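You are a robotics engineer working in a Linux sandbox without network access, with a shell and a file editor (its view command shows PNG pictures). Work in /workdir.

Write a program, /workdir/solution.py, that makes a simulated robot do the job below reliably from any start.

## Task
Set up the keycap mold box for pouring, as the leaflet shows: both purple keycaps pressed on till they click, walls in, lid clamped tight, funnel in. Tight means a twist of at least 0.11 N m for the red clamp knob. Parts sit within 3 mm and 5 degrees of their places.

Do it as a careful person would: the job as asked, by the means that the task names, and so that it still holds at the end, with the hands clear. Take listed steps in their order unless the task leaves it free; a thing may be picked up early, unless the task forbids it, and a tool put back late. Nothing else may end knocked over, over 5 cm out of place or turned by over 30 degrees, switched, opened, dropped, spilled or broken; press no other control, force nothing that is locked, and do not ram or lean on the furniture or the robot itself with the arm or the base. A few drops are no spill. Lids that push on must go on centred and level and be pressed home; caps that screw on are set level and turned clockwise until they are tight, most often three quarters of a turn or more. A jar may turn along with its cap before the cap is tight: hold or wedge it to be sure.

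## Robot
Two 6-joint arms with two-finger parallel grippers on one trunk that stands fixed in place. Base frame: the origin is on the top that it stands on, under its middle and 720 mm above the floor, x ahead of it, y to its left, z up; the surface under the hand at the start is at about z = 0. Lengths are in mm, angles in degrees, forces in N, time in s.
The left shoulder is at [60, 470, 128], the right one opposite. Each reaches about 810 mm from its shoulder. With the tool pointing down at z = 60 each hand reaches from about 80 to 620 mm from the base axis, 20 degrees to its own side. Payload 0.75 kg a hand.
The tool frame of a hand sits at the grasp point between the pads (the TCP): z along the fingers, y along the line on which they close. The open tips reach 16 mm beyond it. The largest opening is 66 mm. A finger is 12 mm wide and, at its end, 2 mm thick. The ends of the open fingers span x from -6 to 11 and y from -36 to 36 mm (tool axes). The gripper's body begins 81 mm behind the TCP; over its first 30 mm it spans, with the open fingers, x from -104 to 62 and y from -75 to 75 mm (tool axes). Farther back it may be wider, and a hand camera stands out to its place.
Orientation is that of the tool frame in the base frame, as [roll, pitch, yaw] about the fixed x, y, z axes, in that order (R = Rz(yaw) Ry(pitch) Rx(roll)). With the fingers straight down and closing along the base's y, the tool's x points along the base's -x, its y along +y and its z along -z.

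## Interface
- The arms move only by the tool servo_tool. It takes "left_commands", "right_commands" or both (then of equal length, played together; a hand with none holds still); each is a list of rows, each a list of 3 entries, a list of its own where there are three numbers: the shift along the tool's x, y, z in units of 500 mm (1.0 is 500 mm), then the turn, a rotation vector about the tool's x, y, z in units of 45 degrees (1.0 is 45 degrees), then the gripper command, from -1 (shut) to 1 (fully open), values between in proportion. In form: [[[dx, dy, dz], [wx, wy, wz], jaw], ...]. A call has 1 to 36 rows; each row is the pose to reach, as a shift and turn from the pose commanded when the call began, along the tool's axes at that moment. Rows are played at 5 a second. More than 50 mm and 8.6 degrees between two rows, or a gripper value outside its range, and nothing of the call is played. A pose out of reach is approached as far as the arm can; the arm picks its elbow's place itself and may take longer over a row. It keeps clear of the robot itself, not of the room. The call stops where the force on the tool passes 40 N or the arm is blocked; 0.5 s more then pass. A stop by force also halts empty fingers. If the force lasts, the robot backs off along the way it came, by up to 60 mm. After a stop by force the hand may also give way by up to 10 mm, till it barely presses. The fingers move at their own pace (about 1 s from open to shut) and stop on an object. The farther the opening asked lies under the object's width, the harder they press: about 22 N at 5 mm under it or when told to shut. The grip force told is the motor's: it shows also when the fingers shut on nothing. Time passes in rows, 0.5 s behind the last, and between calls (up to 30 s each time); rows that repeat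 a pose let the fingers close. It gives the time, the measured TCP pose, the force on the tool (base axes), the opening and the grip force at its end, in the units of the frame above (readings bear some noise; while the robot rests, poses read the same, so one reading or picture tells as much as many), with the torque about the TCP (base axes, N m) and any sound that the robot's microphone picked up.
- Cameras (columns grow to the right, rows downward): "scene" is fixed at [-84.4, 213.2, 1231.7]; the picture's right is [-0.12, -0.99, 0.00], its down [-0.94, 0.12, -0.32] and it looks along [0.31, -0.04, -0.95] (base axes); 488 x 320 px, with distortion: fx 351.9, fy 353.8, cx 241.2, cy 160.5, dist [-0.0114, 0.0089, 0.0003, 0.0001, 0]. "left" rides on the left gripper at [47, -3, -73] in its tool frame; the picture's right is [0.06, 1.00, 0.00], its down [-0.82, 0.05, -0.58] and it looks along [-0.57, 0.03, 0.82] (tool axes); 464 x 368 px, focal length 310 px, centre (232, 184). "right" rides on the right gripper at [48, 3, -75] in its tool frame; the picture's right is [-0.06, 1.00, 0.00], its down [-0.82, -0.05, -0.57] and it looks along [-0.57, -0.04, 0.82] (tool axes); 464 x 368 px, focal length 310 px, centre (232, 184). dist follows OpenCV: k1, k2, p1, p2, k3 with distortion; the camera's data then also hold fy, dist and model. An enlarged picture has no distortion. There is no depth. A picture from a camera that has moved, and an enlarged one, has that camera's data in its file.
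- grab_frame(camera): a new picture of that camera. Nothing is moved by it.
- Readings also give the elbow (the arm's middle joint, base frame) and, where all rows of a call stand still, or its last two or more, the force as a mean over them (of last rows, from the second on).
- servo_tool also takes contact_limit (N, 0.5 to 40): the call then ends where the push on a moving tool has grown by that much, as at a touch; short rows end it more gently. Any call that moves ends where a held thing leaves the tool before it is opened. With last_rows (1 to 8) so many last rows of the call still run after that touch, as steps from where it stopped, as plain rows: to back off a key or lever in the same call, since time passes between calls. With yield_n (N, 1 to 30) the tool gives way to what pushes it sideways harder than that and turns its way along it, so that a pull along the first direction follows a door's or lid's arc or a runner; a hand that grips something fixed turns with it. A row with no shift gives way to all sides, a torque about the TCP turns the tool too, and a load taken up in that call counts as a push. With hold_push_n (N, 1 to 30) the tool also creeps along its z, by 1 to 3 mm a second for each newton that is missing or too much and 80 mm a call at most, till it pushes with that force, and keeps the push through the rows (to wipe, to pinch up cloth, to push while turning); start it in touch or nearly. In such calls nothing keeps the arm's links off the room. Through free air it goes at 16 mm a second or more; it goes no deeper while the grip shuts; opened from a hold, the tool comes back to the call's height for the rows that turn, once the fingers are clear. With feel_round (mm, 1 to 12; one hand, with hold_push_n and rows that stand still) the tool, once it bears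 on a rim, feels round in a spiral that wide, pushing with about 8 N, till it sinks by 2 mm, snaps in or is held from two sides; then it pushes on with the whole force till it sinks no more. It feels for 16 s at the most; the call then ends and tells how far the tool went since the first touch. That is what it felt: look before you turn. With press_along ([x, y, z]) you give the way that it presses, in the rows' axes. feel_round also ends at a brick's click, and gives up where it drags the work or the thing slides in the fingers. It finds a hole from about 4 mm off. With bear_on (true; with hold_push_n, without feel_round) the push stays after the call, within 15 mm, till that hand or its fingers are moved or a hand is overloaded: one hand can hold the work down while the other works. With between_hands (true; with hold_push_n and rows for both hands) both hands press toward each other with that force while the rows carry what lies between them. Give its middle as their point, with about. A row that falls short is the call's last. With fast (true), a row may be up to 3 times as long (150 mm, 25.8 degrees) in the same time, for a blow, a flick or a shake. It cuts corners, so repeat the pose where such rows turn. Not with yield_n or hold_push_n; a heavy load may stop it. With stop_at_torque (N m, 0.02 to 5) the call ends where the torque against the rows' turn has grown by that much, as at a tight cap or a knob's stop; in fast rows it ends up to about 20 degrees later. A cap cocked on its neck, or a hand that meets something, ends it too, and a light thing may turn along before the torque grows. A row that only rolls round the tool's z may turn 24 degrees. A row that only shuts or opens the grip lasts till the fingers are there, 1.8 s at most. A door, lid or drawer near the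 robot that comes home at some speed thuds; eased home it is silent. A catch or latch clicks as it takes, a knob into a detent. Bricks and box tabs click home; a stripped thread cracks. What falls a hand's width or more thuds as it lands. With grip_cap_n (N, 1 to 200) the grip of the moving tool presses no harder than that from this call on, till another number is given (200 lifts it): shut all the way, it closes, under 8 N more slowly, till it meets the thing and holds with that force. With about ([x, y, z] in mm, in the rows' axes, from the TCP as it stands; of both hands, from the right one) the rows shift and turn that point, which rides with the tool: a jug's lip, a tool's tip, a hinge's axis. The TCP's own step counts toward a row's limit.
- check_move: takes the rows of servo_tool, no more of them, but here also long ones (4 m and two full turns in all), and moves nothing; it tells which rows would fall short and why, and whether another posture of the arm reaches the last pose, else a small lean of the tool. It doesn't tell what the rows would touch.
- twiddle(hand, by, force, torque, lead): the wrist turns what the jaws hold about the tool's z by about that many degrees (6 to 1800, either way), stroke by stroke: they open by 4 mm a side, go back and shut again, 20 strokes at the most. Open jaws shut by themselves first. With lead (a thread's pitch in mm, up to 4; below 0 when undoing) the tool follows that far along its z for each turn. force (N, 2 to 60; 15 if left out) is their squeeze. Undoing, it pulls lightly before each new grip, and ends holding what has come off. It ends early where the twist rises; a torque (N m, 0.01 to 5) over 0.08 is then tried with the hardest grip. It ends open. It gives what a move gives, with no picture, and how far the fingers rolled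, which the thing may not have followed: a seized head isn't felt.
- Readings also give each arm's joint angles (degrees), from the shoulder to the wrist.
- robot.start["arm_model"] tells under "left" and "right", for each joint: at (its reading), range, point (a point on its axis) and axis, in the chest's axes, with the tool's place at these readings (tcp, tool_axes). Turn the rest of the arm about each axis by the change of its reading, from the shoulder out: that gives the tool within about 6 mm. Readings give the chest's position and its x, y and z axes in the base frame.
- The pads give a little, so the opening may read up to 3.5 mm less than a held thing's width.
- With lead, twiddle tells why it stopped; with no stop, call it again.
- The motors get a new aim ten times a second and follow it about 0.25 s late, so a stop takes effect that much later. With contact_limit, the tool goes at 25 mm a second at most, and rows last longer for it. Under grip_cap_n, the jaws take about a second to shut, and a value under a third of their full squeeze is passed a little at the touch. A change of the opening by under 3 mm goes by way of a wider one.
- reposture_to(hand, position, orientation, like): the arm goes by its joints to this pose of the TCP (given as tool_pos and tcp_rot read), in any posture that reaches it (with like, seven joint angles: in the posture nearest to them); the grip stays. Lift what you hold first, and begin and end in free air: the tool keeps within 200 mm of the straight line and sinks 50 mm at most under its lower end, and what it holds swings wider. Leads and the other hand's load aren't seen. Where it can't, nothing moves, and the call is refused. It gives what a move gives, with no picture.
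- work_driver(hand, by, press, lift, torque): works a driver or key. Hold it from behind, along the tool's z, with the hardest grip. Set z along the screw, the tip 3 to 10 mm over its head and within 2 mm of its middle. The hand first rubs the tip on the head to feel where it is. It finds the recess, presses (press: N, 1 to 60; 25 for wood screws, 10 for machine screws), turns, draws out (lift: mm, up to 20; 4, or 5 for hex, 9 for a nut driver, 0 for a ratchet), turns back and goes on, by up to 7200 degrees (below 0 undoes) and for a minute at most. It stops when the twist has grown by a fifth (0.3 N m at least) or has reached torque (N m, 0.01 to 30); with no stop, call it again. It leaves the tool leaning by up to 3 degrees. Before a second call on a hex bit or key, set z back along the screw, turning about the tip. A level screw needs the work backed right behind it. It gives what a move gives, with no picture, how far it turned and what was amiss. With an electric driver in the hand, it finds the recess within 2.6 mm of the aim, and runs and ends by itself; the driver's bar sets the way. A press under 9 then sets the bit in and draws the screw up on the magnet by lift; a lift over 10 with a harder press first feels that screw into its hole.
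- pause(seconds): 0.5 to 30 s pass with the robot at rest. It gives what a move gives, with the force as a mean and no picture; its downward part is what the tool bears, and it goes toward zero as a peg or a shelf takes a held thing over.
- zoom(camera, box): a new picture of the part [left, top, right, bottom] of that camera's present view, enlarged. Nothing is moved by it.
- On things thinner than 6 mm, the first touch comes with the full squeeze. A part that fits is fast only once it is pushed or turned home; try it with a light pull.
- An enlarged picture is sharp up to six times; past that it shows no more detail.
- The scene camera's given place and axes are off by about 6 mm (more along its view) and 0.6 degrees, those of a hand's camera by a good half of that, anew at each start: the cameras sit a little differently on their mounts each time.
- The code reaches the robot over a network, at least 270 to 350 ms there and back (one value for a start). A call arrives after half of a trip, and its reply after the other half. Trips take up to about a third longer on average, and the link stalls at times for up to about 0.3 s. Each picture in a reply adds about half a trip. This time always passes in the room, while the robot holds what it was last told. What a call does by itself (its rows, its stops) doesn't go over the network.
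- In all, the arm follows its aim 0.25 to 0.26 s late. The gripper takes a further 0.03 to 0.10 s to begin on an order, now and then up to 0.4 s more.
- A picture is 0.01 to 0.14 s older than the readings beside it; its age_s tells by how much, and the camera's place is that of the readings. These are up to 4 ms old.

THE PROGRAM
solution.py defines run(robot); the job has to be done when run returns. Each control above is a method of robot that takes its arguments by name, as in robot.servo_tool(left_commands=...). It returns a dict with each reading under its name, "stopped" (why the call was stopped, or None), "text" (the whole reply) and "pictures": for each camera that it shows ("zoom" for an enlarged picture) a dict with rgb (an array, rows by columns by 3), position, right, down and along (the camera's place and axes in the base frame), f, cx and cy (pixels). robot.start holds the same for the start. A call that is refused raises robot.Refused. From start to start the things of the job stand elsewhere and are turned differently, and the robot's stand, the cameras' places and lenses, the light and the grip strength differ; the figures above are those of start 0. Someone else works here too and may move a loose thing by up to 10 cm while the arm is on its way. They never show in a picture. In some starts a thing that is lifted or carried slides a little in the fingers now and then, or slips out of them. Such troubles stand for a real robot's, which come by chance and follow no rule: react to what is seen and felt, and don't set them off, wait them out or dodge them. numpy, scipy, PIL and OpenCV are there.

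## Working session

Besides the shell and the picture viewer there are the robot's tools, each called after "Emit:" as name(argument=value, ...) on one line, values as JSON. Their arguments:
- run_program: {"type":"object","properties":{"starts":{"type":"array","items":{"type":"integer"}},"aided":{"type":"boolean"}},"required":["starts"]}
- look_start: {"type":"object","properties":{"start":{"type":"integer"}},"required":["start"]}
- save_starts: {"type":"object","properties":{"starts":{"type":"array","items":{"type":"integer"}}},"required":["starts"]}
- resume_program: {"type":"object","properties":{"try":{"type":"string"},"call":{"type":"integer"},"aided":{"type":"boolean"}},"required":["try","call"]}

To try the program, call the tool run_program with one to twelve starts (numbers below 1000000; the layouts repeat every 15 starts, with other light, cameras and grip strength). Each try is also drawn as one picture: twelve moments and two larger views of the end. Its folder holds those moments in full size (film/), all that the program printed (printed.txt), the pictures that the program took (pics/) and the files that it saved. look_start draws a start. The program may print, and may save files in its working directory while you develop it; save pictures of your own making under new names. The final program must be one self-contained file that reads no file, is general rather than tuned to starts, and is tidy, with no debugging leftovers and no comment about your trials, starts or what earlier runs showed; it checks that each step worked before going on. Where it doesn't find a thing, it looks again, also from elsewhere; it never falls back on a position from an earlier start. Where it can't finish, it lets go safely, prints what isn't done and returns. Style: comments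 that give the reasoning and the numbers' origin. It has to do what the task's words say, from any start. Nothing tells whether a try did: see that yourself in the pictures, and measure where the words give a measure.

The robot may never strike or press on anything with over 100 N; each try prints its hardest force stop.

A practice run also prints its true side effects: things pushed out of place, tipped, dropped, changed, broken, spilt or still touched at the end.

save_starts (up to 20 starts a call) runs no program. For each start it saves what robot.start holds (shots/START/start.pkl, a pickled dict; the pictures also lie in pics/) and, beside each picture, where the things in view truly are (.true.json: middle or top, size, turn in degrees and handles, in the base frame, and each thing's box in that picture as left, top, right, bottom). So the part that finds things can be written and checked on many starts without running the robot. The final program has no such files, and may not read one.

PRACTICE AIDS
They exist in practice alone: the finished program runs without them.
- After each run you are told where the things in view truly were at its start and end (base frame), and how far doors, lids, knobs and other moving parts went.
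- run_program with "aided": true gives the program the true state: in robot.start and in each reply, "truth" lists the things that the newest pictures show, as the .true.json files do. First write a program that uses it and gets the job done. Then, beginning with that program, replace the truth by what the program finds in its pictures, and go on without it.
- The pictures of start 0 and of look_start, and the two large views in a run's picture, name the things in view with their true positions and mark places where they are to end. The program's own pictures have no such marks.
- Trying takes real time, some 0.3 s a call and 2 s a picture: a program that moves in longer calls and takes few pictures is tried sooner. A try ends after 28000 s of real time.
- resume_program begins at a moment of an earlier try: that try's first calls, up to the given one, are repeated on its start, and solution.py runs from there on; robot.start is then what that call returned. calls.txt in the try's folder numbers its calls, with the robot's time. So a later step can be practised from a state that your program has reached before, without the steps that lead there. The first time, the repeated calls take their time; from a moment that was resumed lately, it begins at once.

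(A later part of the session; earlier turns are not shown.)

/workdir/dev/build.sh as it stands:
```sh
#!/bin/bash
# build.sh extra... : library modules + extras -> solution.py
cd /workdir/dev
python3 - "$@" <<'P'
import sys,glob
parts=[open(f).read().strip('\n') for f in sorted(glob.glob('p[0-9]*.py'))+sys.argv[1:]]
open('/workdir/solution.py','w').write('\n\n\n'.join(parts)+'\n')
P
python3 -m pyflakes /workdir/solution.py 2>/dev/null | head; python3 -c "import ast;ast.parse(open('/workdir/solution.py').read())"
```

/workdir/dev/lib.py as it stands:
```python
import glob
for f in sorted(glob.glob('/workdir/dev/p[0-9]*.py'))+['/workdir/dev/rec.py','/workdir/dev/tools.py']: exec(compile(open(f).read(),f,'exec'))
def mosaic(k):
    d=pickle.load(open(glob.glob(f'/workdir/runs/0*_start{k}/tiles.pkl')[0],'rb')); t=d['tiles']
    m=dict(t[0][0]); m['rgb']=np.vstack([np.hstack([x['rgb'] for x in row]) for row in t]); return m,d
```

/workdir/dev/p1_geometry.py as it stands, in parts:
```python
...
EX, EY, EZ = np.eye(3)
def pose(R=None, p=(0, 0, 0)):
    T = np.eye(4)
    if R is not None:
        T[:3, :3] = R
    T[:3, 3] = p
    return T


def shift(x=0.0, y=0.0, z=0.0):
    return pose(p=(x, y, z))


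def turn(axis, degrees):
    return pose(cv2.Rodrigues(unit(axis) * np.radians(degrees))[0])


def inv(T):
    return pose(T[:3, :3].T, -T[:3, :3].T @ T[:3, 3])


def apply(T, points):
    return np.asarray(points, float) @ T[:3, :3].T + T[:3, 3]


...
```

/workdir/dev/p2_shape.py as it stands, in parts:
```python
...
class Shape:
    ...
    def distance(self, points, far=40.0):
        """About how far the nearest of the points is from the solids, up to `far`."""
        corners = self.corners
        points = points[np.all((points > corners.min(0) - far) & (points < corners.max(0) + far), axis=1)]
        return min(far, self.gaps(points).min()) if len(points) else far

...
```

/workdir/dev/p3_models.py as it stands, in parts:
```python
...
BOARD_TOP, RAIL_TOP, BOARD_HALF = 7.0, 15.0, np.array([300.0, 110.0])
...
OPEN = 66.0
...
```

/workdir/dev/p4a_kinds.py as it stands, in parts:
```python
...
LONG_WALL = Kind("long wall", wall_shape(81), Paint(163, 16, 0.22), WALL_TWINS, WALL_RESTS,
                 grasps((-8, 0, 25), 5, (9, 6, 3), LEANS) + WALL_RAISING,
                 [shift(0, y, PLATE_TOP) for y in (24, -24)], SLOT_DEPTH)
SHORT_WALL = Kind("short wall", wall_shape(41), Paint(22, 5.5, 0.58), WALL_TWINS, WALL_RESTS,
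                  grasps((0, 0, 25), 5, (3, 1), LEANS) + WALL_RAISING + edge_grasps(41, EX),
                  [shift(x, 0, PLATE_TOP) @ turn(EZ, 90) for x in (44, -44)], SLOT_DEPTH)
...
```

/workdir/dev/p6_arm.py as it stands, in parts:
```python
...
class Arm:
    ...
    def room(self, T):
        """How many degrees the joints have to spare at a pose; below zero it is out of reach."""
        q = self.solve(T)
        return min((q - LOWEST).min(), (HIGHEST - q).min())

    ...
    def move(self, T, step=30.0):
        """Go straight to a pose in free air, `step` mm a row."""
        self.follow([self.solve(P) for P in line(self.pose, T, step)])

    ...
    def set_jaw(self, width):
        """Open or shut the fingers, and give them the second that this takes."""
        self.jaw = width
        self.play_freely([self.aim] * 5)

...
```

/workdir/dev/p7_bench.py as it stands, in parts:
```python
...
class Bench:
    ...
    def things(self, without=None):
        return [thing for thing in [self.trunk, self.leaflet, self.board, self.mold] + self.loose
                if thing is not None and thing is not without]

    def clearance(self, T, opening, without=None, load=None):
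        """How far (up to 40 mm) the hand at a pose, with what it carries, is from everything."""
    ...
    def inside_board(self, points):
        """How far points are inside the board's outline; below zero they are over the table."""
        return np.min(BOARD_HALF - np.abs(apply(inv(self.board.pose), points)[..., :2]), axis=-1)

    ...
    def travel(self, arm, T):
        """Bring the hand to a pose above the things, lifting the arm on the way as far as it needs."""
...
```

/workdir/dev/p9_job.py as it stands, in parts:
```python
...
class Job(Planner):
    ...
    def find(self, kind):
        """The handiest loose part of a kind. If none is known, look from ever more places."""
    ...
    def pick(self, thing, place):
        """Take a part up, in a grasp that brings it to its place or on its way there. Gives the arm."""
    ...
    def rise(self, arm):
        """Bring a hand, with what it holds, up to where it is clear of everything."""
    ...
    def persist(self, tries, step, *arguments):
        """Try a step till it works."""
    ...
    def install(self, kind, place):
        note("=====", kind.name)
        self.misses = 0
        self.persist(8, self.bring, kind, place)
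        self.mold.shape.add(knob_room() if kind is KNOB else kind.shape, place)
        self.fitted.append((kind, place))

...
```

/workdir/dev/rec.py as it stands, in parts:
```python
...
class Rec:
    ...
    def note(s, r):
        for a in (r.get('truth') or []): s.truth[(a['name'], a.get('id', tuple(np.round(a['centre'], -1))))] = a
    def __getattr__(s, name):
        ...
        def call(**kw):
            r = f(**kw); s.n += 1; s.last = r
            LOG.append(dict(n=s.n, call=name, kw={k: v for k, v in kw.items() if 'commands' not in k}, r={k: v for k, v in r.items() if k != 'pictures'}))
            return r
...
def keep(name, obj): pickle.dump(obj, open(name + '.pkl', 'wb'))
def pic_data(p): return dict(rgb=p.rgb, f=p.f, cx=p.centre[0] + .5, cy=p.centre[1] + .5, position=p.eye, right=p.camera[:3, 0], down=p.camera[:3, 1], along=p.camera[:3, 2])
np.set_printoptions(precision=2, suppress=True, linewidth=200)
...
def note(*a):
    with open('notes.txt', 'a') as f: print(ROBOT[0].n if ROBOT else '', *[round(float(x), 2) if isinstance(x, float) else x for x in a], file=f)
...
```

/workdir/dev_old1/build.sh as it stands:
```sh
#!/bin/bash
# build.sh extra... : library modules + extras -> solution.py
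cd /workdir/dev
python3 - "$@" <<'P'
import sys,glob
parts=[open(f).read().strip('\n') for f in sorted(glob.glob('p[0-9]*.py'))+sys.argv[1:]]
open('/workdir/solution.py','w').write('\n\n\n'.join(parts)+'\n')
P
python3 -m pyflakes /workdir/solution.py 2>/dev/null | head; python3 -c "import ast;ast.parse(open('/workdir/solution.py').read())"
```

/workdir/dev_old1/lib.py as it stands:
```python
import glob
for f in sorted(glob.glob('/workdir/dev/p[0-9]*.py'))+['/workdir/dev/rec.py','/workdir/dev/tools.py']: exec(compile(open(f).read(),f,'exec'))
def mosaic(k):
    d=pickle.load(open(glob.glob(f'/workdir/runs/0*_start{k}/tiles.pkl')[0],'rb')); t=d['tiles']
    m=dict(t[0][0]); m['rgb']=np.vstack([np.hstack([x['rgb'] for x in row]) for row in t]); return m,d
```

```bash
cd /workdir/dev; cat > exp10.py <<'E'
def work(robot):
    J = Job(robot); J.persist(3, J.get_ready)
    rng = np.random.default_rng(int(abs(robot.start['pictures']['scene']['position'][0]) * 100))
    for kind in (LONG_WALL, SHORT_WALL):
        place = kind.places[0]
        try:
            J.tried = []
            arm = J.persist(3, lambda: J.pick(J.find(kind), place))
            src = apply(arm.source, kind.middle)
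            for _ in range(400):
                p = src + (J.mold.middle - src) * rng.uniform(0.1, 0.9) + rng.normal(0, 50, 3); p[2] = BOARD_TOP * (J.inside_board(p) > 0)
                gap = min(o.shape.distance(apply(inv(o.pose), (p + 9 * EZ + np.array([apply(turn(EZ, a), r * EX) for a in range(0, 360, 20) for r in (0, 15, 30, 42)])))) for o in J.things())
                T = shift(*(p + (0, 0, 75))) @ pose(arm.pose[:3, :3]) @ turn(EX, rng.choice([-14, 14]))
                if gap > 1.5 and arm.room(T) > 2 and arm.room(shift(z=70) @ T) > 2 and J.clearance(T, OPEN, load=arm.load) > 5 and p[0] > 120: break
            J.rise(arm); J.travel(arm, shift(z=70) @ T); arm.move(T, 10)
            arm.load = None; arm.set_jaw(OPEN); arm.move(shift(z=70) @ T, 15)
            J.lost = T[:3, 3]
            J.tried = [t.middle for t in J.loose if t.kind is kind] * 12
            note("DROPPED at", p)
            J.install(kind, place)
            print(kind.name, "ok;", end=" ")
        except Trouble as e:
            print(kind.name, "FAILED", e, end="; ")
            try: J.persist(2, J.leave)
            except Trouble as e: print("leave", e)
    J.persist(3, J.leave)
E
./build.sh rec.py exp10.py; sed -n 1,60p mock.py
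```

```text
"""Offline smoke test: python3 mock.py LAYOUT [drop=kindname:rest]. Crude kinematics and pictures, no physics."""
import sys,os
exec(open('/workdir/dev/lib.py').read())
COL={'keycap':(110,60,160),'long wall':(40,160,130),'short wall':(235,110,25),'lid':(240,240,240),'knob':(190,40,40),'funnel':(220,170,30)}
def render(cam,f,cx,cy,w,h,items):
    P=Picture(dict(rgb=np.zeros((h,w,3),np.uint8),f=f,cx=cx,cy=cy),cam)
    rays=P.ray(np.dstack(np.meshgrid(np.arange(w),np.arange(h)))).astype(np.float32)
    depth=np.full((h,w),1e9,np.float32); im=np.full((h,w,3),190,np.float32); L=unit([.45,.25,.85])
    for shape,T,col in items:
        eye=apply(inv(T),P.eye)
        for j,(pl,hull) in enumerate(zip(shape.solids,shape.hulls)):
            px=P.project(apply(T,hull)); lo=np.clip(px.min(0)-1,0,(w,h)).astype(int); hi=np.clip(px.max(0)+2,0,(w,h)).astype(int)
            if (hi<=lo).any(): continue
            c=np.s_[lo[1]:hi[1],lo[0]:hi[0]]; rate=rays[c]@(pl[:,:3]@T[:3,:3].T).T.astype(np.float32); room=(pl[:,3]+(.2 if shape is LID.shape else .9 if len(pl)==6 and j==0 and len(shape.solids)>15 else 0)-pl[:,:3]@eye).astype(np.float32)
            t=room/np.where(abs(rate)<1e-9,1e-9,rate); en=np.where(rate<0,t,-1e9); k=en.argmax(2); en=en.max(2); m=(en>0)&(en<np.where(rate>=0,t,1e9).min(2))&(en<depth[c])
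            depth[c][m]=en[m]; im[c][m]=np.array(col(j) if callable(col) else col)*(0.65+0.35*(pl[:,:3]@T[:3,:3].T@L)[k[m]])[:,None]
        for pl,rr in [(shape.outline(eye)[0],0)]:
            if shape is LEAF or shape in (LID.shape,KNOB.shape,FUNNEL.shape):
                q=apply(T,pl); px=np.round(P.project(q)).astype(int); ok=np.all((px>=0)&(px<(w,h)),1); px,q=px[ok],q[ok]
                ok=np.linalg.norm(q-P.eye,axis=1)<depth[px[:,1],px[:,0]]+3
                for p in px[ok]: im[max(p[1]-1,0):p[1]+1,max(p[0]-1,0):p[0]+1]*=0.75
    return dict(rgb=np.clip(im,0,255).astype(np.uint8),f=f,cx=cx,cy=cy,position=cam[:3,3],right=cam[:3,0],down=cam[:3,1],along=cam[:3,2])
class Mock:
    class Refused(Exception): pass
    def __init__(s,k,drop=None):
        global LEAF
        s.W=W=truth_job(k); LEAF=W.leaflet.shape; s.start=dict(W.robot.start); s.A={a.side:a for a in W.arms}; s.drop=drop; s.turned=0; s.n=0
        for a in W.arms: a.find_mount(Picture(s.start['pictures'][a.side])); a.cmd=a.chain.forward(a.aim); a.held=None; a.opening=66.
        s.S=s.start['pictures']['scene']
    def items(s):
        W=s.W; it=[(W.board.shape,W.board.pose,(200,170,130)),(LEAF,W.leaflet.pose,(250,250,250)),(W.mold.shape,W.mold.pose,lambda j:(110,115,125) if j==0 else (200,200,200) if j in(1,11) else (25,25,25))]
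        return it+[(t.shape,t.pose,COL[t.kind.name]) for t in W.loose]+[(hand_shape(round(a.opening)),a.pose,(30,30,30)) for a in W.arms]
    def shot(s,camera,box=None):
        d=s.start['pictures'][camera]; h,w=d['rgb'].shape[:2]; f,cx,cy=d['f'],d['cx'],d['cy']
        if box is not None: z=w/(box[2]-box[0]); f,cx,cy=f*z,(cx-box[0])*z,(cy-box[1])*z
        a=s.A.get(camera); out=render(given_camera(d) if a is None else a.pose@a.mount,f,cx,cy,w,h,s.items())
        if a: G=a.pose@a.given_mount; out.update(position=G[:3,3],right=G[:3,0],down=G[:3,1],along=G[:3,2])
        return out
    def grab_frame(s,camera): return dict(pictures={camera:s.shot(camera)})
    def zoom(s,camera,box): return dict(pictures={'zoom':s.shot(camera,box)})
    def servo_tool(s,left_commands=None,right_commands=None,**o):
        a=s.A['left' if left_commands else 'right']; rows=left_commands or right_commands; assert 1<=len(rows)<=36; C0=a.cmd; prev=np.eye(4); text=''; stop=None; W=s.W
        for d,w,j in rows:
            D=pose(Rotation.from_rotvec(np.radians(np.array(w)*45)).as_matrix(),np.array(d)*500); dd,da=apart(D,prev); pure=dd<1e-6 and abs(w[0])+abs(w[1])<1e-9
            assert dd<=50 and da<=(24 if pure else 8.6) and -1<=j<=1,(dd,da); prev=D; a.cmd=C0@D; q=a.chain.inverse(a.cmd); q5=a.joints[5]
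            a.joints=np.clip(a.joints,q-a.lag(q,1),q-a.lag(q,-1)); want=33*(j+1)
            if a.held:
                t,H,wd=a.held; t.pose=a.pose@H; rel=apply(inv(W.mold.pose),t.middle); low=W.height(t)
                for pl in t.kind.places:
                    if norm((rel-apply(pl,t.kind.middle))[:2])<4:
                        low=(rel-apply(pl,t.kind.middle))[2]-max(t.kind.seat-getattr(t,'turned',0)/360,0)
                        if t.kind is KEYCAP and low<-3 and not hasattr(t,'c'): t.c=1; text='snap'
                        if t.kind is KNOB and pure and want<wd:
                            t.turned=getattr(t,'turned',0)+q5-a.joints[5]
                            if t.turned>2160: a.joints[5]+=t.turned-2160; t.turned=2160; stop='torque' if o else None
                a.force=3+2*max(a.pose[2,3]-low-a.chain.forward(q-a.lag(q))[2,3]-1,0)*(low<0)
                if low<0: a.joints=a.chain.inverse(shift(z=-low)@a.pose); t.pose=a.pose@H
                if getattr(t,'turned',0)>0: t.pose=W.mold.pose@min(t.kind.places,key=lambda pl:norm(pl[:3,3]-rel))@shift(z=max(THREAD-t.turned/360,0))
                if want>wd: a.held=None
                elif s.drop and s.drop[0] in t.kind.name and t.middle[2]>100:
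```

```bash
cd /workdir/dev; sed -n 60,100p mock.py; mkdir -p /tmp/m1; cd /tmp/m1; time OMP_NUM_THREADS=1 timeout 560 python3 /workdir/dev/mock.py 4 2>&1 | tail -20
```

```text
                elif s.drop and s.drop[0] in t.kind.name and t.middle[2]>100:
                    spot=W.stations(t)[0].middle; t.pose=t.kind.resting(turn(EZ,40)@t.kind.rests[int(s.drop[1])].attitude,np.r_[spot[:2],7*(W.inside_board(spot)>0)]); s.drop=None; a.held=None; stop='the held thing left the tool'
            elif want<a.opening:
                for t in sorted(W.loose,key=lambda t:-t.kind.radius):
                    c=apply(inv(a.pose),t.corners); wd=np.ptp(c[:,1])+1
                    if norm(t.middle-apply(a.pose,(3,0,13)))<min(t.kind.radius,25) and abs(c[:,1].mean())<5 and want<wd<a.opening+2: a.held=t,shift(y=-(c[:,1].max()+c[:,1].min())/2)@inv(a.pose)@t.pose,wd
            a.opening=a.held[2]-1.3 if a.held else want
            if stop: a.cmd=a.chain.forward(a.joints+a.lag(a.joints)); break
        r=dict(stopped=stop,text=text,heard=text or None)
        for b in W.arms: r.update({b.side+'_tool_pos':b.pose[:3,3],b.side+'_tcp_rot':Rotation.from_matrix(b.pose[:3,:3]).as_euler('xyz',degrees=True),b.side+'_gripper_width':b.opening,b.side+'_grip_force':30,b.side+'_wrist_force':[0,0,getattr(b,'force',0) if b.held else 0],b.side+'_torque':[0,0,.3*bool(b.held and getattr(b.held[0],'turned',0)>=2160)]})
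        return r
M=Mock(int(sys.argv[1]),sys.argv[2].split(':') if len(sys.argv)>2 else None)
d=f'/tmp/mock{sys.argv[1]}'; os.system(f'rm -rf {d}; mkdir {d}'); os.chdir(d)
import runpy; t0=time.time(); runpy.run_path('/workdir/solution.py')['run'](M); print('\ntime',round(time.time()-t0))
for t in M.W.loose: print(t.kind.name,apply(inv(M.W.mold.pose),t.middle).round(1),end=' ')
! the long wall doesn't lie as it seemed; ! no grasp takes the long wall to its place; ! the long wall isn't where it was; ! the long wall doesn't lie as it seemed; ! no grasp takes the long wall to its place; ! the long wall isn't where it was; long wall ok; ! no grasp takes the short wall to its place; ! the short wall isn't where it was; short wall ok; 
time 99
long wall [ -0.  -23.9  31. ] short wall [-44.    0.1  31. ] long wall [ 7.6 99.7 60.2] short wall [-130.6 -109.7   54.2] lid [ -11.1 -181.8   11. ] funnel [-152.1   45.1   14. ] keycap [-198.1  181.7    0.4] knob [-165.6 -236.     6.9] keycap [66.8 99.6  7.4] knob [158.4  43.7  -0.1] real	1m40.398s
user	1m35.128s
sys	0m1.401s
```

Emit:
run_program(starts=[101,102,103,104,105,106,107,108,109,110,111,112], aided=true)

```text
start 101: the program ran to its end; ended at 650 s after 341 calls; force stops 0; side effects: none; picture: runs/027_start101/film.png
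truly, at the start (base frame, mm): mold box base middle [139.0, 234.0, 37.0], turned -104.0 degrees; long mold wall middle [353.0, 236.0, 24.0], turned -91.0 degrees; short mold wall middle [351.0, 144.0, 24.0], turned -91.0 degrees; long mold wall middle [298.0, 237.0, 24.0], turned -91.0 degrees; short mold wall middle [296.0, 145.0, 24.0], turned -91.0 degrees; white mold lid middle [326.0, -196.0, 18.0], turned -91.0 degrees; yellow pouring funnel middle [154.0, -190.0, 21.0], turned -96.0 degrees; purple master keycap middle [341.0, 344.0, 8.0], turned 152.0 degrees; red clamp knob middle [222.0, 93.0, 14.0], turned 141.0 degrees; purple master keycap middle [219.0, -10.0, 15.0], turned 4.0 degrees; red clamp knob middle [358.0, 64.0, 14.0], turned 99.0 degrees; folded purple t-shirt middle [321.0, -431.0, 31.0], turned -89.0 degrees; folded purple t-shirt middle [314.0, -426.0, 10.0], turned -91.0 degrees; teal t-shirt middle [556.0, -439.0, 28.0]; leaflet middle [525.0, 440.0, 133.0], turned -90.0 degrees; orange t-shirt middle [308.0, 519.0, 28.0]
truly, at the end (base frame, mm): mold box base middle [139.0, 233.0, 37.0], turned -104.0 degrees; long mold wall middle [353.0, 236.0, 24.0], turned -91.0 degrees; short mold wall middle [149.0, 276.0, 36.0], turned -14.0 degrees; long mold wall middle [115.0, 239.0, 34.0], turned 76.0 degrees; short mold wall middle [291.0, 8.0, 24.0], turned 119.0 degrees; white mold lid middle [326.0, -196.0, 18.0], turned -91.0 degrees; yellow pouring funnel middle [154.0, -190.0, 21.0], turned -96.0 degrees; purple master keycap middle [341.0, 344.0, 8.0], turned 152.0 degrees; red clamp knob middle [222.0, 93.0, 14.0], turned 141.0 degrees; purple master keycap middle [219.0, -11.0, 15.0], turned 4.0 degrees; red clamp knob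 middle [358.0, 64.0, 14.0], turned 99.0 degrees; orange t-shirt middle [308.0, 514.0, 25.0]; folded purple t-shirt middle [321.0, -431.0, 31.0], turned -89.0 degrees; folded purple t-shirt middle [314.0, -426.0, 10.0], turned -91.0 degrees; leaflet middle [525.0, 440.0, 133.0], turned -90.0 degrees
long wall ok; short wall ok;

start 102: the program ran to its end; ended at 619 s after 327 calls; force stops 0; side effects: none; picture: runs/027_start102/film.png
truly, at the start (base frame, mm): mold box base middle [194.0, 27.0, 39.0], turned -15.0 degrees; long mold wall middle [343.0, 273.0, 24.0], turned -92.0 degrees; short mold wall middle [339.0, 181.0, 24.0], turned -92.0 degrees; long mold wall middle [288.0, 275.0, 24.0], turned -92.0 degrees; short mold wall middle [284.0, 183.0, 24.0], turned -92.0 degrees; white mold lid middle [305.0, -159.0, 18.0], turned -92.0 degrees; yellow pouring funnel middle [127.0, -108.0, 14.0], turned 28.0 degrees; purple master keycap middle [355.0, 127.0, 15.0], turned 65.0 degrees; red clamp knob middle [379.0, 49.0, 14.0], turned 11.0 degrees; purple master keycap middle [310.0, -30.0, 15.0], turned 45.0 degrees; red clamp knob middle [214.0, -78.0, 14.0], turned -101.0 degrees; mold box kit board middle [273.0, 45.0, 11.0], turned -92.0 degrees; leaflet middle [541.0, 407.0, 133.0], turned -88.0 degrees; folded purple t-shirt middle [320.0, -431.0, 31.0], turned -89.0 degrees; orange t-shirt middle [308.0, 518.0, 28.0]; folded purple t-shirt middle [314.0, -426.0, 10.0], turned -91.0 degrees
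truly, at the end (base frame, mm): mold box base middle [194.0, 27.0, 39.0], turned -15.0 degrees; long mold wall middle [343.0, 273.0, 24.0], turned -92.0 degrees; short mold wall middle [339.0, 181.0, 24.0], turned -92.0 degrees; long mold wall middle [188.0, 5.0, 37.0], turned -15.0 degrees; short mold wall middle [152.0, 38.0, 36.0], turned -105.0 degrees; white mold lid middle [305.0, -159.0, 18.0], turned -92.0 degrees; yellow pouring funnel middle [127.0, -108.0, 14.0], turned 28.0 degrees; purple master keycap middle [355.0, 127.0, 15.0], turned 65.0 degrees; red clamp knob middle [380.0, 49.0, 14.0], turned 11.0 degrees; purple master keycap middle [310.0, -30.0, 15.0], turned 45.0 degrees; red clamp knob middle [214.0, -78.0, 14.0], turned -101.0 degrees; orange t-shirt middle [308.0, 518.0, 28.0]; folded purple t-shirt middle [320.0, -431.0, 31.0], turned -89.0 degrees; folded purple t-shirt middle [314.0, -426.0, 10.0], turned -91.0 degrees; leaflet middle [541.0, 407.0, 133.0], turned -88.0 degrees
long wall ok; short wall ok;

start 103: the program ran to its end; ended at 556 s after 278 calls; force stops 0; side effects: none; picture: runs/027_start103/film.png
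truly, at the start (base frame, mm): mold box base middle [148.0, 136.0, 37.0], turned -85.0 degrees; long mold wall middle [335.0, 370.0, 24.0], turned -90.0 degrees; short mold wall middle [335.0, 278.0, 24.0], turned -90.0 degrees; long mold wall middle [280.0, 370.0, 24.0], turned -90.0 degrees; short mold wall middle [280.0, 278.0, 24.0], turned -90.0 degrees; white mold lid middle [315.0, -63.0, 18.0], turned -90.0 degrees; yellow pouring funnel middle [130.0, -7.0, 21.0], turned 4.0 degrees; purple master keycap middle [366.0, 479.0, 8.0], turned 112.0 degrees; red clamp knob middle [367.0, 200.0, 14.0], turned 127.0 degrees; purple master keycap middle [189.0, 426.0, 15.0], turned 163.0 degrees; red clamp knob middle [226.0, -95.0, 14.0], turned -149.0 degrees; folded purple t-shirt middle [321.0, -331.0, 31.0], turned -89.0 degrees; folded purple t-shirt middle [314.0, -326.0, 10.0], turned -91.0 degrees; teal t-shirt middle [556.0, -339.0, 28.0]; mold box kit board middle [275.0, 140.0, 11.0], turned -90.0 degrees; leaflet middle [526.0, 558.0, 133.0], turned -88.0 degrees
truly, at the end (base frame, mm): mold box base middle [147.0, 136.0, 37.0], turned -85.0 degrees; long mold wall middle [124.0, 135.0, 33.0], turned -85.0 degrees; short mold wall middle [144.0, 180.0, 35.0], turned -175.0 degrees; long mold wall middle [279.0, 370.0, 24.0], turned -90.0 degrees; short mold wall middle [243.0, 126.0, 10.0], turned -90.0 degrees; white mold lid middle [315.0, -62.0, 18.0], turned -90.0 degrees; yellow pouring funnel middle [130.0, -7.0, 21.0], turned 4.0 degrees; purple master keycap middle [366.0, 479.0, 8.0], turned 112.0 degrees; red clamp knob middle [367.0, 200.0, 14.0], turned 127.0 degrees; red clamp knob middle [226.0, -95.0, 14.0], turned -149.0 degrees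; orange t-shirt middle [308.0, 619.0, 28.0]; folded purple t-shirt middle [316.0, -327.0, 31.0], turned -87.0 degrees; folded purple t-shirt middle [312.0, -322.0, 10.0], turned -90.0 degrees
long wall ok; ! the short wall isn't where it was; short wall ok;

start 104: the program ran to its end; ended at 800 s after 395 calls; force stops 0; side effects: none; picture: runs/027_start104/film.png
truly, at the start (base frame, mm): mold box base middle [230.0, 198.0, 40.0], turned -90.0 degrees; long mold wall middle [289.0, 429.0, 24.0], turned -90.0 degrees; short mold wall middle [290.0, 337.0, 24.0], turned -90.0 degrees; long mold wall middle [234.0, 428.0, 24.0], turned -90.0 degrees; short mold wall middle [235.0, 336.0, 24.0], turned -90.0 degrees; white mold lid middle [271.0, -4.0, 18.0], turned -90.0 degrees; yellow pouring funnel middle [131.0, 210.0, 28.0], turned 74.0 degrees; purple master keycap middle [417.0, 223.0, 8.0], turned 178.0 degrees; red clamp knob middle [67.0, 104.0, 7.0], turned -48.0 degrees; red clamp knob middle [340.0, -25.0, 14.0], turned -13.0 degrees; mold box kit board middle [230.0, 198.0, 11.0], turned -90.0 degrees; folded purple t-shirt middle [270.0, -281.0, 31.0], turned -89.0 degrees; folded purple t-shirt middle [264.0, -276.0, 10.0], turned -91.0 degrees; leaflet middle [478.0, 592.0, 133.0], turned -88.0 degrees; teal t-shirt middle [506.0, -289.0, 28.0]; orange t-shirt middle [258.0, 668.0, 28.0]
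truly, at the end (base frame, mm): mold box base middle [230.0, 198.0, 40.0], turned -90.0 degrees; long mold wall middle [207.0, 198.0, 38.0], turned 90.0 degrees; short mold wall middle [290.0, 337.0, 24.0], turned -90.0 degrees; long mold wall middle [348.0, 367.0, 7.0], turned -88.0 degrees; short mold wall middle [230.0, 242.0, 38.0], turned -180.0 degrees; white mold lid middle [271.0, -4.0, 18.0], turned -90.0 degrees; yellow pouring funnel middle [131.0, 210.0, 28.0], turned 74.0 degrees; purple master keycap middle [417.0, 223.0, 8.0], turned 178.0 degrees; red clamp knob middle [67.0, 104.0, 7.0], turned -48.0 degrees; red clamp knob middle [340.0, -25.0, 14.0], turned -13.0 degrees; orange t-shirt middle [258.0, 668.0, 28.0]; leaflet middle [478.0, 592.0, 133.0], turned -88.0 degrees; folded purple t-shirt middle [270.0, -281.0, 31.0], turned -89.0 degrees
! no grasp takes the long wall to its place; ! no grasp takes the long wall to its place; long wall ok; ! something is in the left hand's way; ! the short wall isn't where it was; ! something is in the left hand's way; ! the fingers didn't close on the short wall as they should; ! something is in the left hand's way; ! something is in the left hand's way; ! the fingers didn't close on the short wall as they should; short wall ok;

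start 105: the program ran to its end; ended at 684 s after 393 calls; force stops 0; side effects: none; picture: runs/027_start105/film.png
truly, at the start (base frame, mm): mold box base middle [189.0, 39.0, 40.0], turned 103.0 degrees; long mold wall middle [328.0, 364.0, 24.0], turned -90.0 degrees; short mold wall middle [328.0, 272.0, 24.0], turned -90.0 degrees; long mold wall middle [273.0, 364.0, 24.0], turned -90.0 degrees; short mold wall middle [273.0, 272.0, 24.0], turned -90.0 degrees; white mold lid middle [309.0, -69.0, 18.0], turned -90.0 degrees; yellow pouring funnel middle [233.0, -150.0, 28.0], turned -22.0 degrees; purple master keycap middle [399.0, 240.0, 8.0], turned -17.0 degrees; red clamp knob middle [357.0, 109.0, 14.0], turned -110.0 degrees; purple master keycap middle [348.0, 203.0, 15.0], turned -97.0 degrees; red clamp knob middle [150.0, 225.0, 11.0], turned 136.0 degrees; mold box kit board middle [269.0, 134.0, 11.0], turned -90.0 degrees; folded purple t-shirt middle [320.0, -331.0, 31.0], turned -89.0 degrees; folded purple t-shirt middle [314.0, -326.0, 10.0], turned -91.0 degrees; leaflet middle [534.0, 548.0, 133.0], turned -85.0 degrees; orange t-shirt middle [308.0, 618.0, 28.0]
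truly, at the end (base frame, mm): mold box base middle [189.0, 39.0, 40.0], turned 103.0 degrees; long mold wall middle [329.0, 364.0, 24.0], turned -90.0 degrees; short mold wall middle [179.0, 82.0, 38.0], turned 13.0 degrees; long mold wall middle [165.0, 34.0, 38.0], turned 103.0 degrees; short mold wall middle [273.0, 110.0, 10.0], turned -89.0 degrees; white mold lid middle [309.0, -69.0, 18.0], turned -90.0 degrees; yellow pouring funnel middle [233.0, -150.0, 28.0], turned -22.0 degrees; purple master keycap middle [399.0, 240.0, 8.0], turned -17.0 degrees; red clamp knob middle [357.0, 109.0, 14.0], turned -110.0 degrees; purple master keycap middle [349.0, 203.0, 15.0], turned -97.0 degrees; red clamp knob middle [150.0, 224.0, 10.0], turned 137.0 degrees; orange t-shirt middle [308.0, 618.0, 28.0]; leaflet middle [534.0, 548.0, 133.0], turned -85.0 degrees; folded purple t-shirt middle [320.0, -331.0, 31.0], turned -89.0 degrees; folded purple t-shirt middle [314.0, -326.0, 10.0], turned -91.0 degrees
long wall ok; ! the short wall isn't where it was; short wall ok;

start 106: the program ran to its end; ended at 850 s after 501 calls; force stops 0; side effects: none; picture: runs/027_start106/film.png
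truly, at the start (base frame, mm): mold box base middle [243.0, 150.0, 40.0], turned 82.0 degrees; long mold wall middle [332.0, 374.0, 24.0], turned -90.0 degrees; short mold wall middle [332.0, 282.0, 24.0], turned -90.0 degrees; long mold wall middle [277.0, 374.0, 24.0], turned -90.0 degrees; short mold wall middle [277.0, 282.0, 24.0], turned -90.0 degrees; white mold lid middle [312.0, -58.0, 18.0], turned -90.0 degrees; yellow pouring funnel middle [359.0, 99.0, 28.0], turned -73.0 degrees; purple master keycap middle [360.0, 344.0, 15.0], turned 130.0 degrees; red clamp knob middle [176.0, 26.0, 14.0], turned -153.0 degrees; purple master keycap middle [433.0, 190.0, 8.0], turned -163.0 degrees; red clamp knob middle [340.0, 217.0, 14.0], turned -128.0 degrees; folded purple t-shirt middle [321.0, -331.0, 31.0], turned -89.0 degrees; folded purple t-shirt middle [314.0, -326.0, 10.0], turned -91.0 degrees; leaflet middle [523.0, 465.0, 133.0], turned -89.0 degrees; teal t-shirt middle [556.0, -339.0, 28.0]; orange t-shirt middle [308.0, 619.0, 28.0]
truly, at the end (base frame, mm): mold box base middle [244.0, 150.0, 40.0], turned 82.0 degrees; long mold wall middle [333.0, 374.0, 24.0], turned -90.0 degrees; short mold wall middle [332.0, 282.0, 24.0], turned -90.0 degrees; long mold wall middle [220.0, 153.0, 38.0], turned -98.0 degrees; short mold wall middle [250.0, 193.0, 38.0], turned -8.0 degrees; white mold lid middle [312.0, -59.0, 18.0], turned -90.0 degrees; yellow pouring funnel middle [359.0, 99.0, 28.0], turned -73.0 degrees; purple master keycap middle [361.0, 344.0, 15.0], turned 130.0 degrees; red clamp knob middle [176.0, 26.0, 14.0], turned -153.0 degrees; purple master keycap middle [433.0, 190.0, 8.0], turned -163.0 degrees; red clamp knob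 middle [340.0, 217.0, 14.0], turned -128.0 degrees; orange t-shirt middle [308.0, 619.0, 28.0]; folded purple t-shirt middle [321.0, -331.0, 31.0], turned -89.0 degrees; leaflet middle [523.0, 465.0, 133.0], turned -89.0 degrees; folded purple t-shirt middle [314.0, -326.0, 10.0], turned -91.0 degrees
long wall ok; short wall ok;

start 107: the program ran to its end; ended at 446 s after 229 calls; force stops 0; side effects: none; picture: runs/027_start107/film.png
truly, at the start (base frame, mm): mold box base middle [275.0, 140.0, 40.0], turned -90.0 degrees; long mold wall middle [335.0, 370.0, 24.0], turned -90.0 degrees; short mold wall middle [335.0, 278.0, 24.0], turned -90.0 degrees; long mold wall middle [280.0, 370.0, 24.0], turned -90.0 degrees; short mold wall middle [280.0, 278.0, 24.0], turned -90.0 degrees; white mold lid middle [315.0, -63.0, 18.0], turned -90.0 degrees; yellow pouring funnel middle [116.0, 79.0, 14.0], turned -75.0 degrees; purple master keycap middle [120.0, 260.0, 8.0], turned -90.0 degrees; red clamp knob middle [233.0, 256.0, 14.0], turned -43.0 degrees; purple master keycap middle [467.0, 204.0, 8.0], turned -54.0 degrees; red clamp knob middle [400.0, 177.0, 7.0], turned -163.0 degrees; folded purple t-shirt middle [321.0, -331.0, 31.0], turned -89.0 degrees; folded purple t-shirt middle [314.0, -326.0, 10.0], turned -91.0 degrees; teal t-shirt middle [556.0, -339.0, 28.0]; leaflet middle [525.0, 540.0, 133.0], turned -90.0 degrees; orange t-shirt middle [308.0, 619.0, 28.0]
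truly, at the end (base frame, mm): mold box base middle [275.0, 140.0, 40.0], turned -90.0 degrees; long mold wall middle [251.0, 140.0, 38.0], turned -90.0 degrees; short mold wall middle [334.0, 278.0, 24.0], turned -90.0 degrees; long mold wall middle [219.0, 394.0, 10.0], turned -90.0 degrees; short mold wall middle [197.0, 311.0, 10.0], turned -90.0 degrees; white mold lid middle [315.0, -62.0, 18.0], turned -90.0 degrees; yellow pouring funnel middle [116.0, 79.0, 14.0], turned -75.0 degrees; purple master keycap middle [120.0, 260.0, 8.0], turned -90.0 degrees; red clamp knob middle [233.0, 256.0, 14.0], turned -43.0 degrees; purple master keycap middle [467.0, 204.0, 8.0], turned -54.0 degrees; red clamp knob middle [400.0, 177.0, 7.0], turned -163.0 degrees; orange t-shirt middle [308.0, 619.0, 28.0]; leaflet middle [525.0, 540.0, 133.0], turned -90.0 degrees; folded purple t-shirt middle [321.0, -331.0, 31.0], turned -89.0 degrees; folded purple t-shirt middle [314.0, -326.0, 10.0], turned -91.0 degrees
! the long wall isn't where it was; long wall ok; ! something is in the left hand's way; ! the short wall isn't where it was; ! something is in the left hand's way; ! something is in the left hand's way; ! something is in the left hand's way; ! the left arm didn't get where it was sent; ! the left arm didn't get where it was sent; ! the left arm didn't get where it was sent; short wall FAILED the left arm didn't get where it was sent;

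start 108: the program ran to its end; ended at 785 s after 444 calls; force stops 0; side effects: none; picture: runs/027_start108/film.png
truly, at the start (base frame, mm): mold box base middle [201.0, -51.0, 38.0], turned 0.0 degrees; long mold wall middle [360.0, 233.0, 24.0], turned -90.0 degrees; short mold wall middle [360.0, 141.0, 24.0], turned -90.0 degrees; long mold wall middle [305.0, 233.0, 24.0], turned -90.0 degrees; short mold wall middle [305.0, 141.0, 24.0], turned -90.0 degrees; white mold lid middle [338.0, -200.0, 18.0], turned -90.0 degrees; yellow pouring funnel middle [148.0, -154.0, 14.0], turned -151.0 degrees; purple master keycap middle [267.0, 339.0, 8.0], turned -65.0 degrees; red clamp knob middle [397.0, -256.0, 14.0], turned 112.0 degrees; purple master keycap middle [159.0, 247.0, 8.0], turned -22.0 degrees; red clamp knob middle [96.0, 25.0, 7.0], turned -104.0 degrees; mold box kit board middle [299.0, 3.0, 11.0], turned -90.0 degrees; folded purple t-shirt middle [320.0, -431.0, 31.0], turned -89.0 degrees; folded purple t-shirt middle [314.0, -426.0, 10.0], turned -91.0 degrees; leaflet middle [528.0, 409.0, 133.0], turned -91.0 degrees; teal t-shirt middle [556.0, -439.0, 28.0]
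truly, at the end (base frame, mm): mold box base middle [201.0, -52.0, 38.0], turned 1.0 degrees; long mold wall middle [202.0, -76.0, 36.0], turned -179.0 degrees; short mold wall middle [157.0, -53.0, 35.0], turned -89.0 degrees; long mold wall middle [477.0, -1.0, 41.0], turned 179.0 degrees; short mold wall middle [477.0, -135.0, 17.0], turned -150.0 degrees; white mold lid middle [338.0, -200.0, 18.0], turned -90.0 degrees; yellow pouring funnel middle [148.0, -154.0, 14.0], turned -151.0 degrees; purple master keycap middle [267.0, 339.0, 8.0], turned -65.0 degrees; red clamp knob middle [397.0, -255.0, 14.0], turned 112.0 degrees; purple master keycap middle [159.0, 247.0, 8.0], turned -22.0 degrees; red clamp knob middle [96.0, 25.0, 7.0], turned -104.0 degrees; orange t-shirt middle [308.0, 518.0, 28.0]; folded purple t-shirt middle [320.0, -431.0, 31.0], turned -89.0 degrees; folded purple t-shirt middle [314.0, -426.0, 10.0], turned -91.0 degrees
long wall ok; short wall ok;

start 109: the program ran to its end; ended at 1272 s after 556 calls; force stops 0; side effects: none; picture: runs/027_start109/film.png
truly, at the start (base frame, mm): mold box base middle [307.0, 119.0, 40.0], turned 6.0 degrees; long mold wall middle [335.0, 370.0, 24.0], turned -90.0 degrees; short mold wall middle [335.0, 278.0, 24.0], turned -90.0 degrees; long mold wall middle [280.0, 370.0, 24.0], turned -90.0 degrees; short mold wall middle [280.0, 278.0, 24.0], turned -90.0 degrees; white mold lid middle [315.0, -63.0, 18.0], turned -90.0 degrees; yellow pouring funnel middle [151.0, 148.0, 21.0], turned -165.0 degrees; purple master keycap middle [91.0, 279.0, 8.0], turned -53.0 degrees; red clamp knob middle [167.0, -133.0, 14.0], turned 115.0 degrees; purple master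 keycap middle [363.0, 225.0, 15.0], turned 83.0 degrees; red clamp knob middle [460.0, 179.0, 7.0], turned -177.0 degrees; folded purple t-shirt middle [321.0, -331.0, 31.0], turned -89.0 degrees; leaflet middle [549.0, 447.0, 133.0], turned -88.0 degrees; folded purple t-shirt middle [314.0, -326.0, 10.0], turned -91.0 degrees; teal t-shirt middle [556.0, -339.0, 28.0]; orange t-shirt middle [308.0, 619.0, 28.0]
truly, at the end (base frame, mm): mold box base middle [355.0, 154.0, 35.0], turned 22.0 degrees; long mold wall middle [335.0, 370.0, 24.0], turned -90.0 degrees; short mold wall middle [296.0, 133.0, 19.0], turned 177.0 degrees; long mold wall middle [434.0, 76.0, 17.0], turned 60.0 degrees; short mold wall middle [413.0, 468.0, 3.0], turned -29.0 degrees; white mold lid middle [315.0, -63.0, 18.0], turned -90.0 degrees; yellow pouring funnel middle [151.0, 148.0, 21.0], turned -165.0 degrees; purple master keycap middle [91.0, 279.0, 8.0], turned -53.0 degrees; red clamp knob middle [167.0, -133.0, 14.0], turned 115.0 degrees; red clamp knob middle [460.0, 179.0, 7.0], turned -177.0 degrees; orange t-shirt middle [308.0, 619.0, 28.0]
! the long wall doesn't lie as it seemed; ! the long wall doesn't lie as it seemed; ! the mold is not to be seen; ! the mold is not to be seen; ! the mold is not to be seen; ! the mold is not to be seen; ! the mold is not to be seen; ! the mold is not to be seen; long wall FAILED the mold is not to be seen; ! the short wall isn't where it was; ! the short wall isn't where it was; ! the mold is not to be seen; ! the mold is not to be seen; ! the mold is not to be seen; ! the mold is not to be seen; ! the mold is not to be seen; ! the left arm was stopped on its way (stopped in row 14 (left hand): the held thing left th; short wall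 FAILED the left arm was stopped on its way (stopped in row 14 (left hand): the held thing left the tool; the commanded pose is now the measured one);

start 110: the program ran to its end; ended at 583 s after 331 calls; force stops 0; side effects: none; picture: runs/027_start110/film.png
truly, at the start (base frame, mm): mold box base middle [142.0, 171.0, 37.0], turned -98.0 degrees; long mold wall middle [335.0, 370.0, 24.0], turned -90.0 degrees; short mold wall middle [335.0, 278.0, 24.0], turned -90.0 degrees; long mold wall middle [280.0, 370.0, 24.0], turned -90.0 degrees; short mold wall middle [280.0, 278.0, 24.0], turned -90.0 degrees; white mold lid middle [315.0, -62.0, 18.0], turned -90.0 degrees; yellow pouring funnel middle [263.0, 152.0, 28.0], turned -152.0 degrees; purple master keycap middle [178.0, 450.0, 11.0], turned 83.0 degrees; red clamp knob middle [248.0, 262.0, 14.0], turned -68.0 degrees; purple master keycap middle [183.0, 504.0, 8.0], turned 135.0 degrees; red clamp knob middle [396.0, 162.0, 9.0], turned 47.0 degrees; folded purple t-shirt middle [321.0, -331.0, 31.0], turned -89.0 degrees; leaflet middle [540.0, 496.0, 133.0], turned -87.0 degrees; folded purple t-shirt middle [314.0, -326.0, 10.0], turned -91.0 degrees; teal t-shirt middle [556.0, -339.0, 28.0]; orange t-shirt middle [308.0, 619.0, 28.0]
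truly, at the end (base frame, mm): mold box base middle [142.0, 172.0, 37.0], turned -98.0 degrees; long mold wall middle [335.0, 370.0, 24.0], turned -90.0 degrees; short mold wall middle [335.0, 278.0, 24.0], turned -90.0 degrees; long mold wall middle [118.0, 175.0, 32.0], turned -98.0 degrees; short mold wall middle [148.0, 215.0, 35.0], turned -8.0 degrees; white mold lid middle [315.0, -62.0, 18.0], turned -90.0 degrees; yellow pouring funnel middle [263.0, 152.0, 28.0], turned -152.0 degrees; purple master keycap middle [178.0, 450.0, 11.0], turned 84.0 degrees; red clamp knob middle [248.0, 262.0, 14.0], turned -68.0 degrees; purple master keycap middle [183.0, 504.0, 8.0], turned 135.0 degrees; red clamp knob middle [396.0, 162.0, 9.0], turned 47.0 degrees; orange t-shirt middle [308.0, 619.0, 28.0]; folded purple t-shirt middle [321.0, -331.0, 31.0], turned -89.0 degrees; leaflet middle [540.0, 496.0, 133.0], turned -87.0 degrees; folded purple t-shirt middle [314.0, -326.0, 10.0], turned -91.0 degrees
long wall ok; short wall ok;

start 111: the program ran to its end; ended at 487 s after 264 calls; force stops 0; side effects: none; picture: runs/027_start111/film.png
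truly, at the start (base frame, mm): mold box base middle [107.0, 215.0, 38.0], turned 80.0 degrees; long mold wall middle [288.0, 437.0, 24.0], turned -90.0 degrees; short mold wall middle [289.0, 345.0, 24.0], turned -90.0 degrees; long mold wall middle [233.0, 437.0, 24.0], turned -90.0 degrees; short mold wall middle [234.0, 345.0, 24.0], turned -90.0 degrees; white mold lid middle [269.0, 4.0, 18.0], turned -90.0 degrees; yellow pouring funnel middle [139.0, -122.0, 21.0], turned 113.0 degrees; purple master keycap middle [403.0, 145.0, 8.0], turned 174.0 degrees; red clamp knob middle [309.0, 168.0, 14.0], turned 52.0 degrees; purple master keycap middle [320.0, 467.0, 15.0], turned 103.0 degrees; red clamp knob middle [79.0, 40.0, 7.0], turned 134.0 degrees; teal t-shirt middle [506.0, -289.0, 28.0]; folded purple t-shirt middle [271.0, -281.0, 31.0], turned -89.0 degrees; folded purple t-shirt middle [264.0, -276.0, 10.0], turned -91.0 degrees; mold box kit board middle [229.0, 207.0, 11.0], turned -90.0 degrees; leaflet middle [475.0, 590.0, 133.0], turned -90.0 degrees
truly, at the end (base frame, mm): mold box base middle [106.0, 214.0, 38.0], turned 80.0 degrees; long mold wall middle [83.0, 218.0, 33.0], turned -100.0 degrees; short mold wall middle [288.0, 345.0, 24.0], turned -90.0 degrees; long mold wall middle [200.0, 225.0, 10.0], turned -94.0 degrees; short mold wall middle [114.0, 257.0, 36.0], turned 170.0 degrees; white mold lid middle [269.0, 4.0, 18.0], turned -90.0 degrees; yellow pouring funnel middle [139.0, -122.0, 21.0], turned 113.0 degrees; purple master keycap middle [403.0, 145.0, 8.0], turned 174.0 degrees; red clamp knob middle [309.0, 168.0, 14.0], turned 52.0 degrees; purple master keycap middle [320.0, 467.0, 15.0], turned 103.0 degrees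; red clamp knob middle [79.0, 40.0, 7.0], turned 134.0 degrees; orange t-shirt middle [258.0, 669.0, 28.0]; leaflet middle [475.0, 590.0, 133.0], turned -90.0 degrees; folded purple t-shirt middle [271.0, -281.0, 31.0], turned -89.0 degrees
! the long wall isn't where it was; long wall ok; short wall ok;

start 112: the program ran to its end; ended at 618 s after 343 calls; force stops 0; side effects: none; picture: runs/027_start112/film.png
truly, at the start (base frame, mm): mold box base middle [224.0, 78.0, 39.0], turned 14.0 degrees; long mold wall middle [329.0, 345.0, 24.0], turned -87.0 degrees; short mold wall middle [333.0, 253.0, 24.0], turned -87.0 degrees; long mold wall middle [274.0, 343.0, 24.0], turned -87.0 degrees; short mold wall middle [278.0, 251.0, 24.0], turned -87.0 degrees; white mold lid middle [328.0, -88.0, 18.0], turned -87.0 degrees; yellow pouring funnel middle [209.0, -113.0, 21.0], turned -179.0 degrees; purple master keycap middle [275.0, 412.0, 15.0], turned 20.0 degrees; red clamp knob middle [235.0, 216.0, 14.0], turned -177.0 degrees; purple master keycap middle [301.0, 457.0, 8.0], turned -30.0 degrees; red clamp knob middle [363.0, 54.0, 14.0], turned -26.0 degrees; mold box kit board middle [279.0, 113.0, 11.0], turned -87.0 degrees; leaflet middle [553.0, 437.0, 133.0], turned -84.0 degrees; orange t-shirt middle [308.0, 618.0, 28.0]; folded purple t-shirt middle [320.0, -331.0, 31.0], turned -89.0 degrees; folded purple t-shirt middle [314.0, -326.0, 10.0], turned -91.0 degrees
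truly, at the end (base frame, mm): mold box base middle [224.0, 78.0, 39.0], turned 14.0 degrees; long mold wall middle [329.0, 345.0, 24.0], turned -87.0 degrees; short mold wall middle [333.0, 253.0, 24.0], turned -87.0 degrees; long mold wall middle [218.0, 102.0, 37.0], turned 14.0 degrees; short mold wall middle [266.0, 89.0, 38.0], turned 104.0 degrees; white mold lid middle [328.0, -88.0, 18.0], turned -87.0 degrees; yellow pouring funnel middle [209.0, -113.0, 21.0], turned -179.0 degrees; purple master keycap middle [275.0, 412.0, 15.0], turned 20.0 degrees; red clamp knob middle [235.0, 216.0, 14.0], turned -177.0 degrees; purple master keycap middle [301.0, 457.0, 8.0], turned -30.0 degrees; red clamp knob middle [363.0, 53.0, 14.0], turned -26.0 degrees; orange t-shirt middle [308.0, 618.0, 28.0]; folded purple t-shirt middle [320.0, -331.0, 31.0], turned -89.0 degrees; folded purple t-shirt middle [314.0, -326.0, 10.0], turned -91.0 degrees
long wall ok; short wall ok;
```

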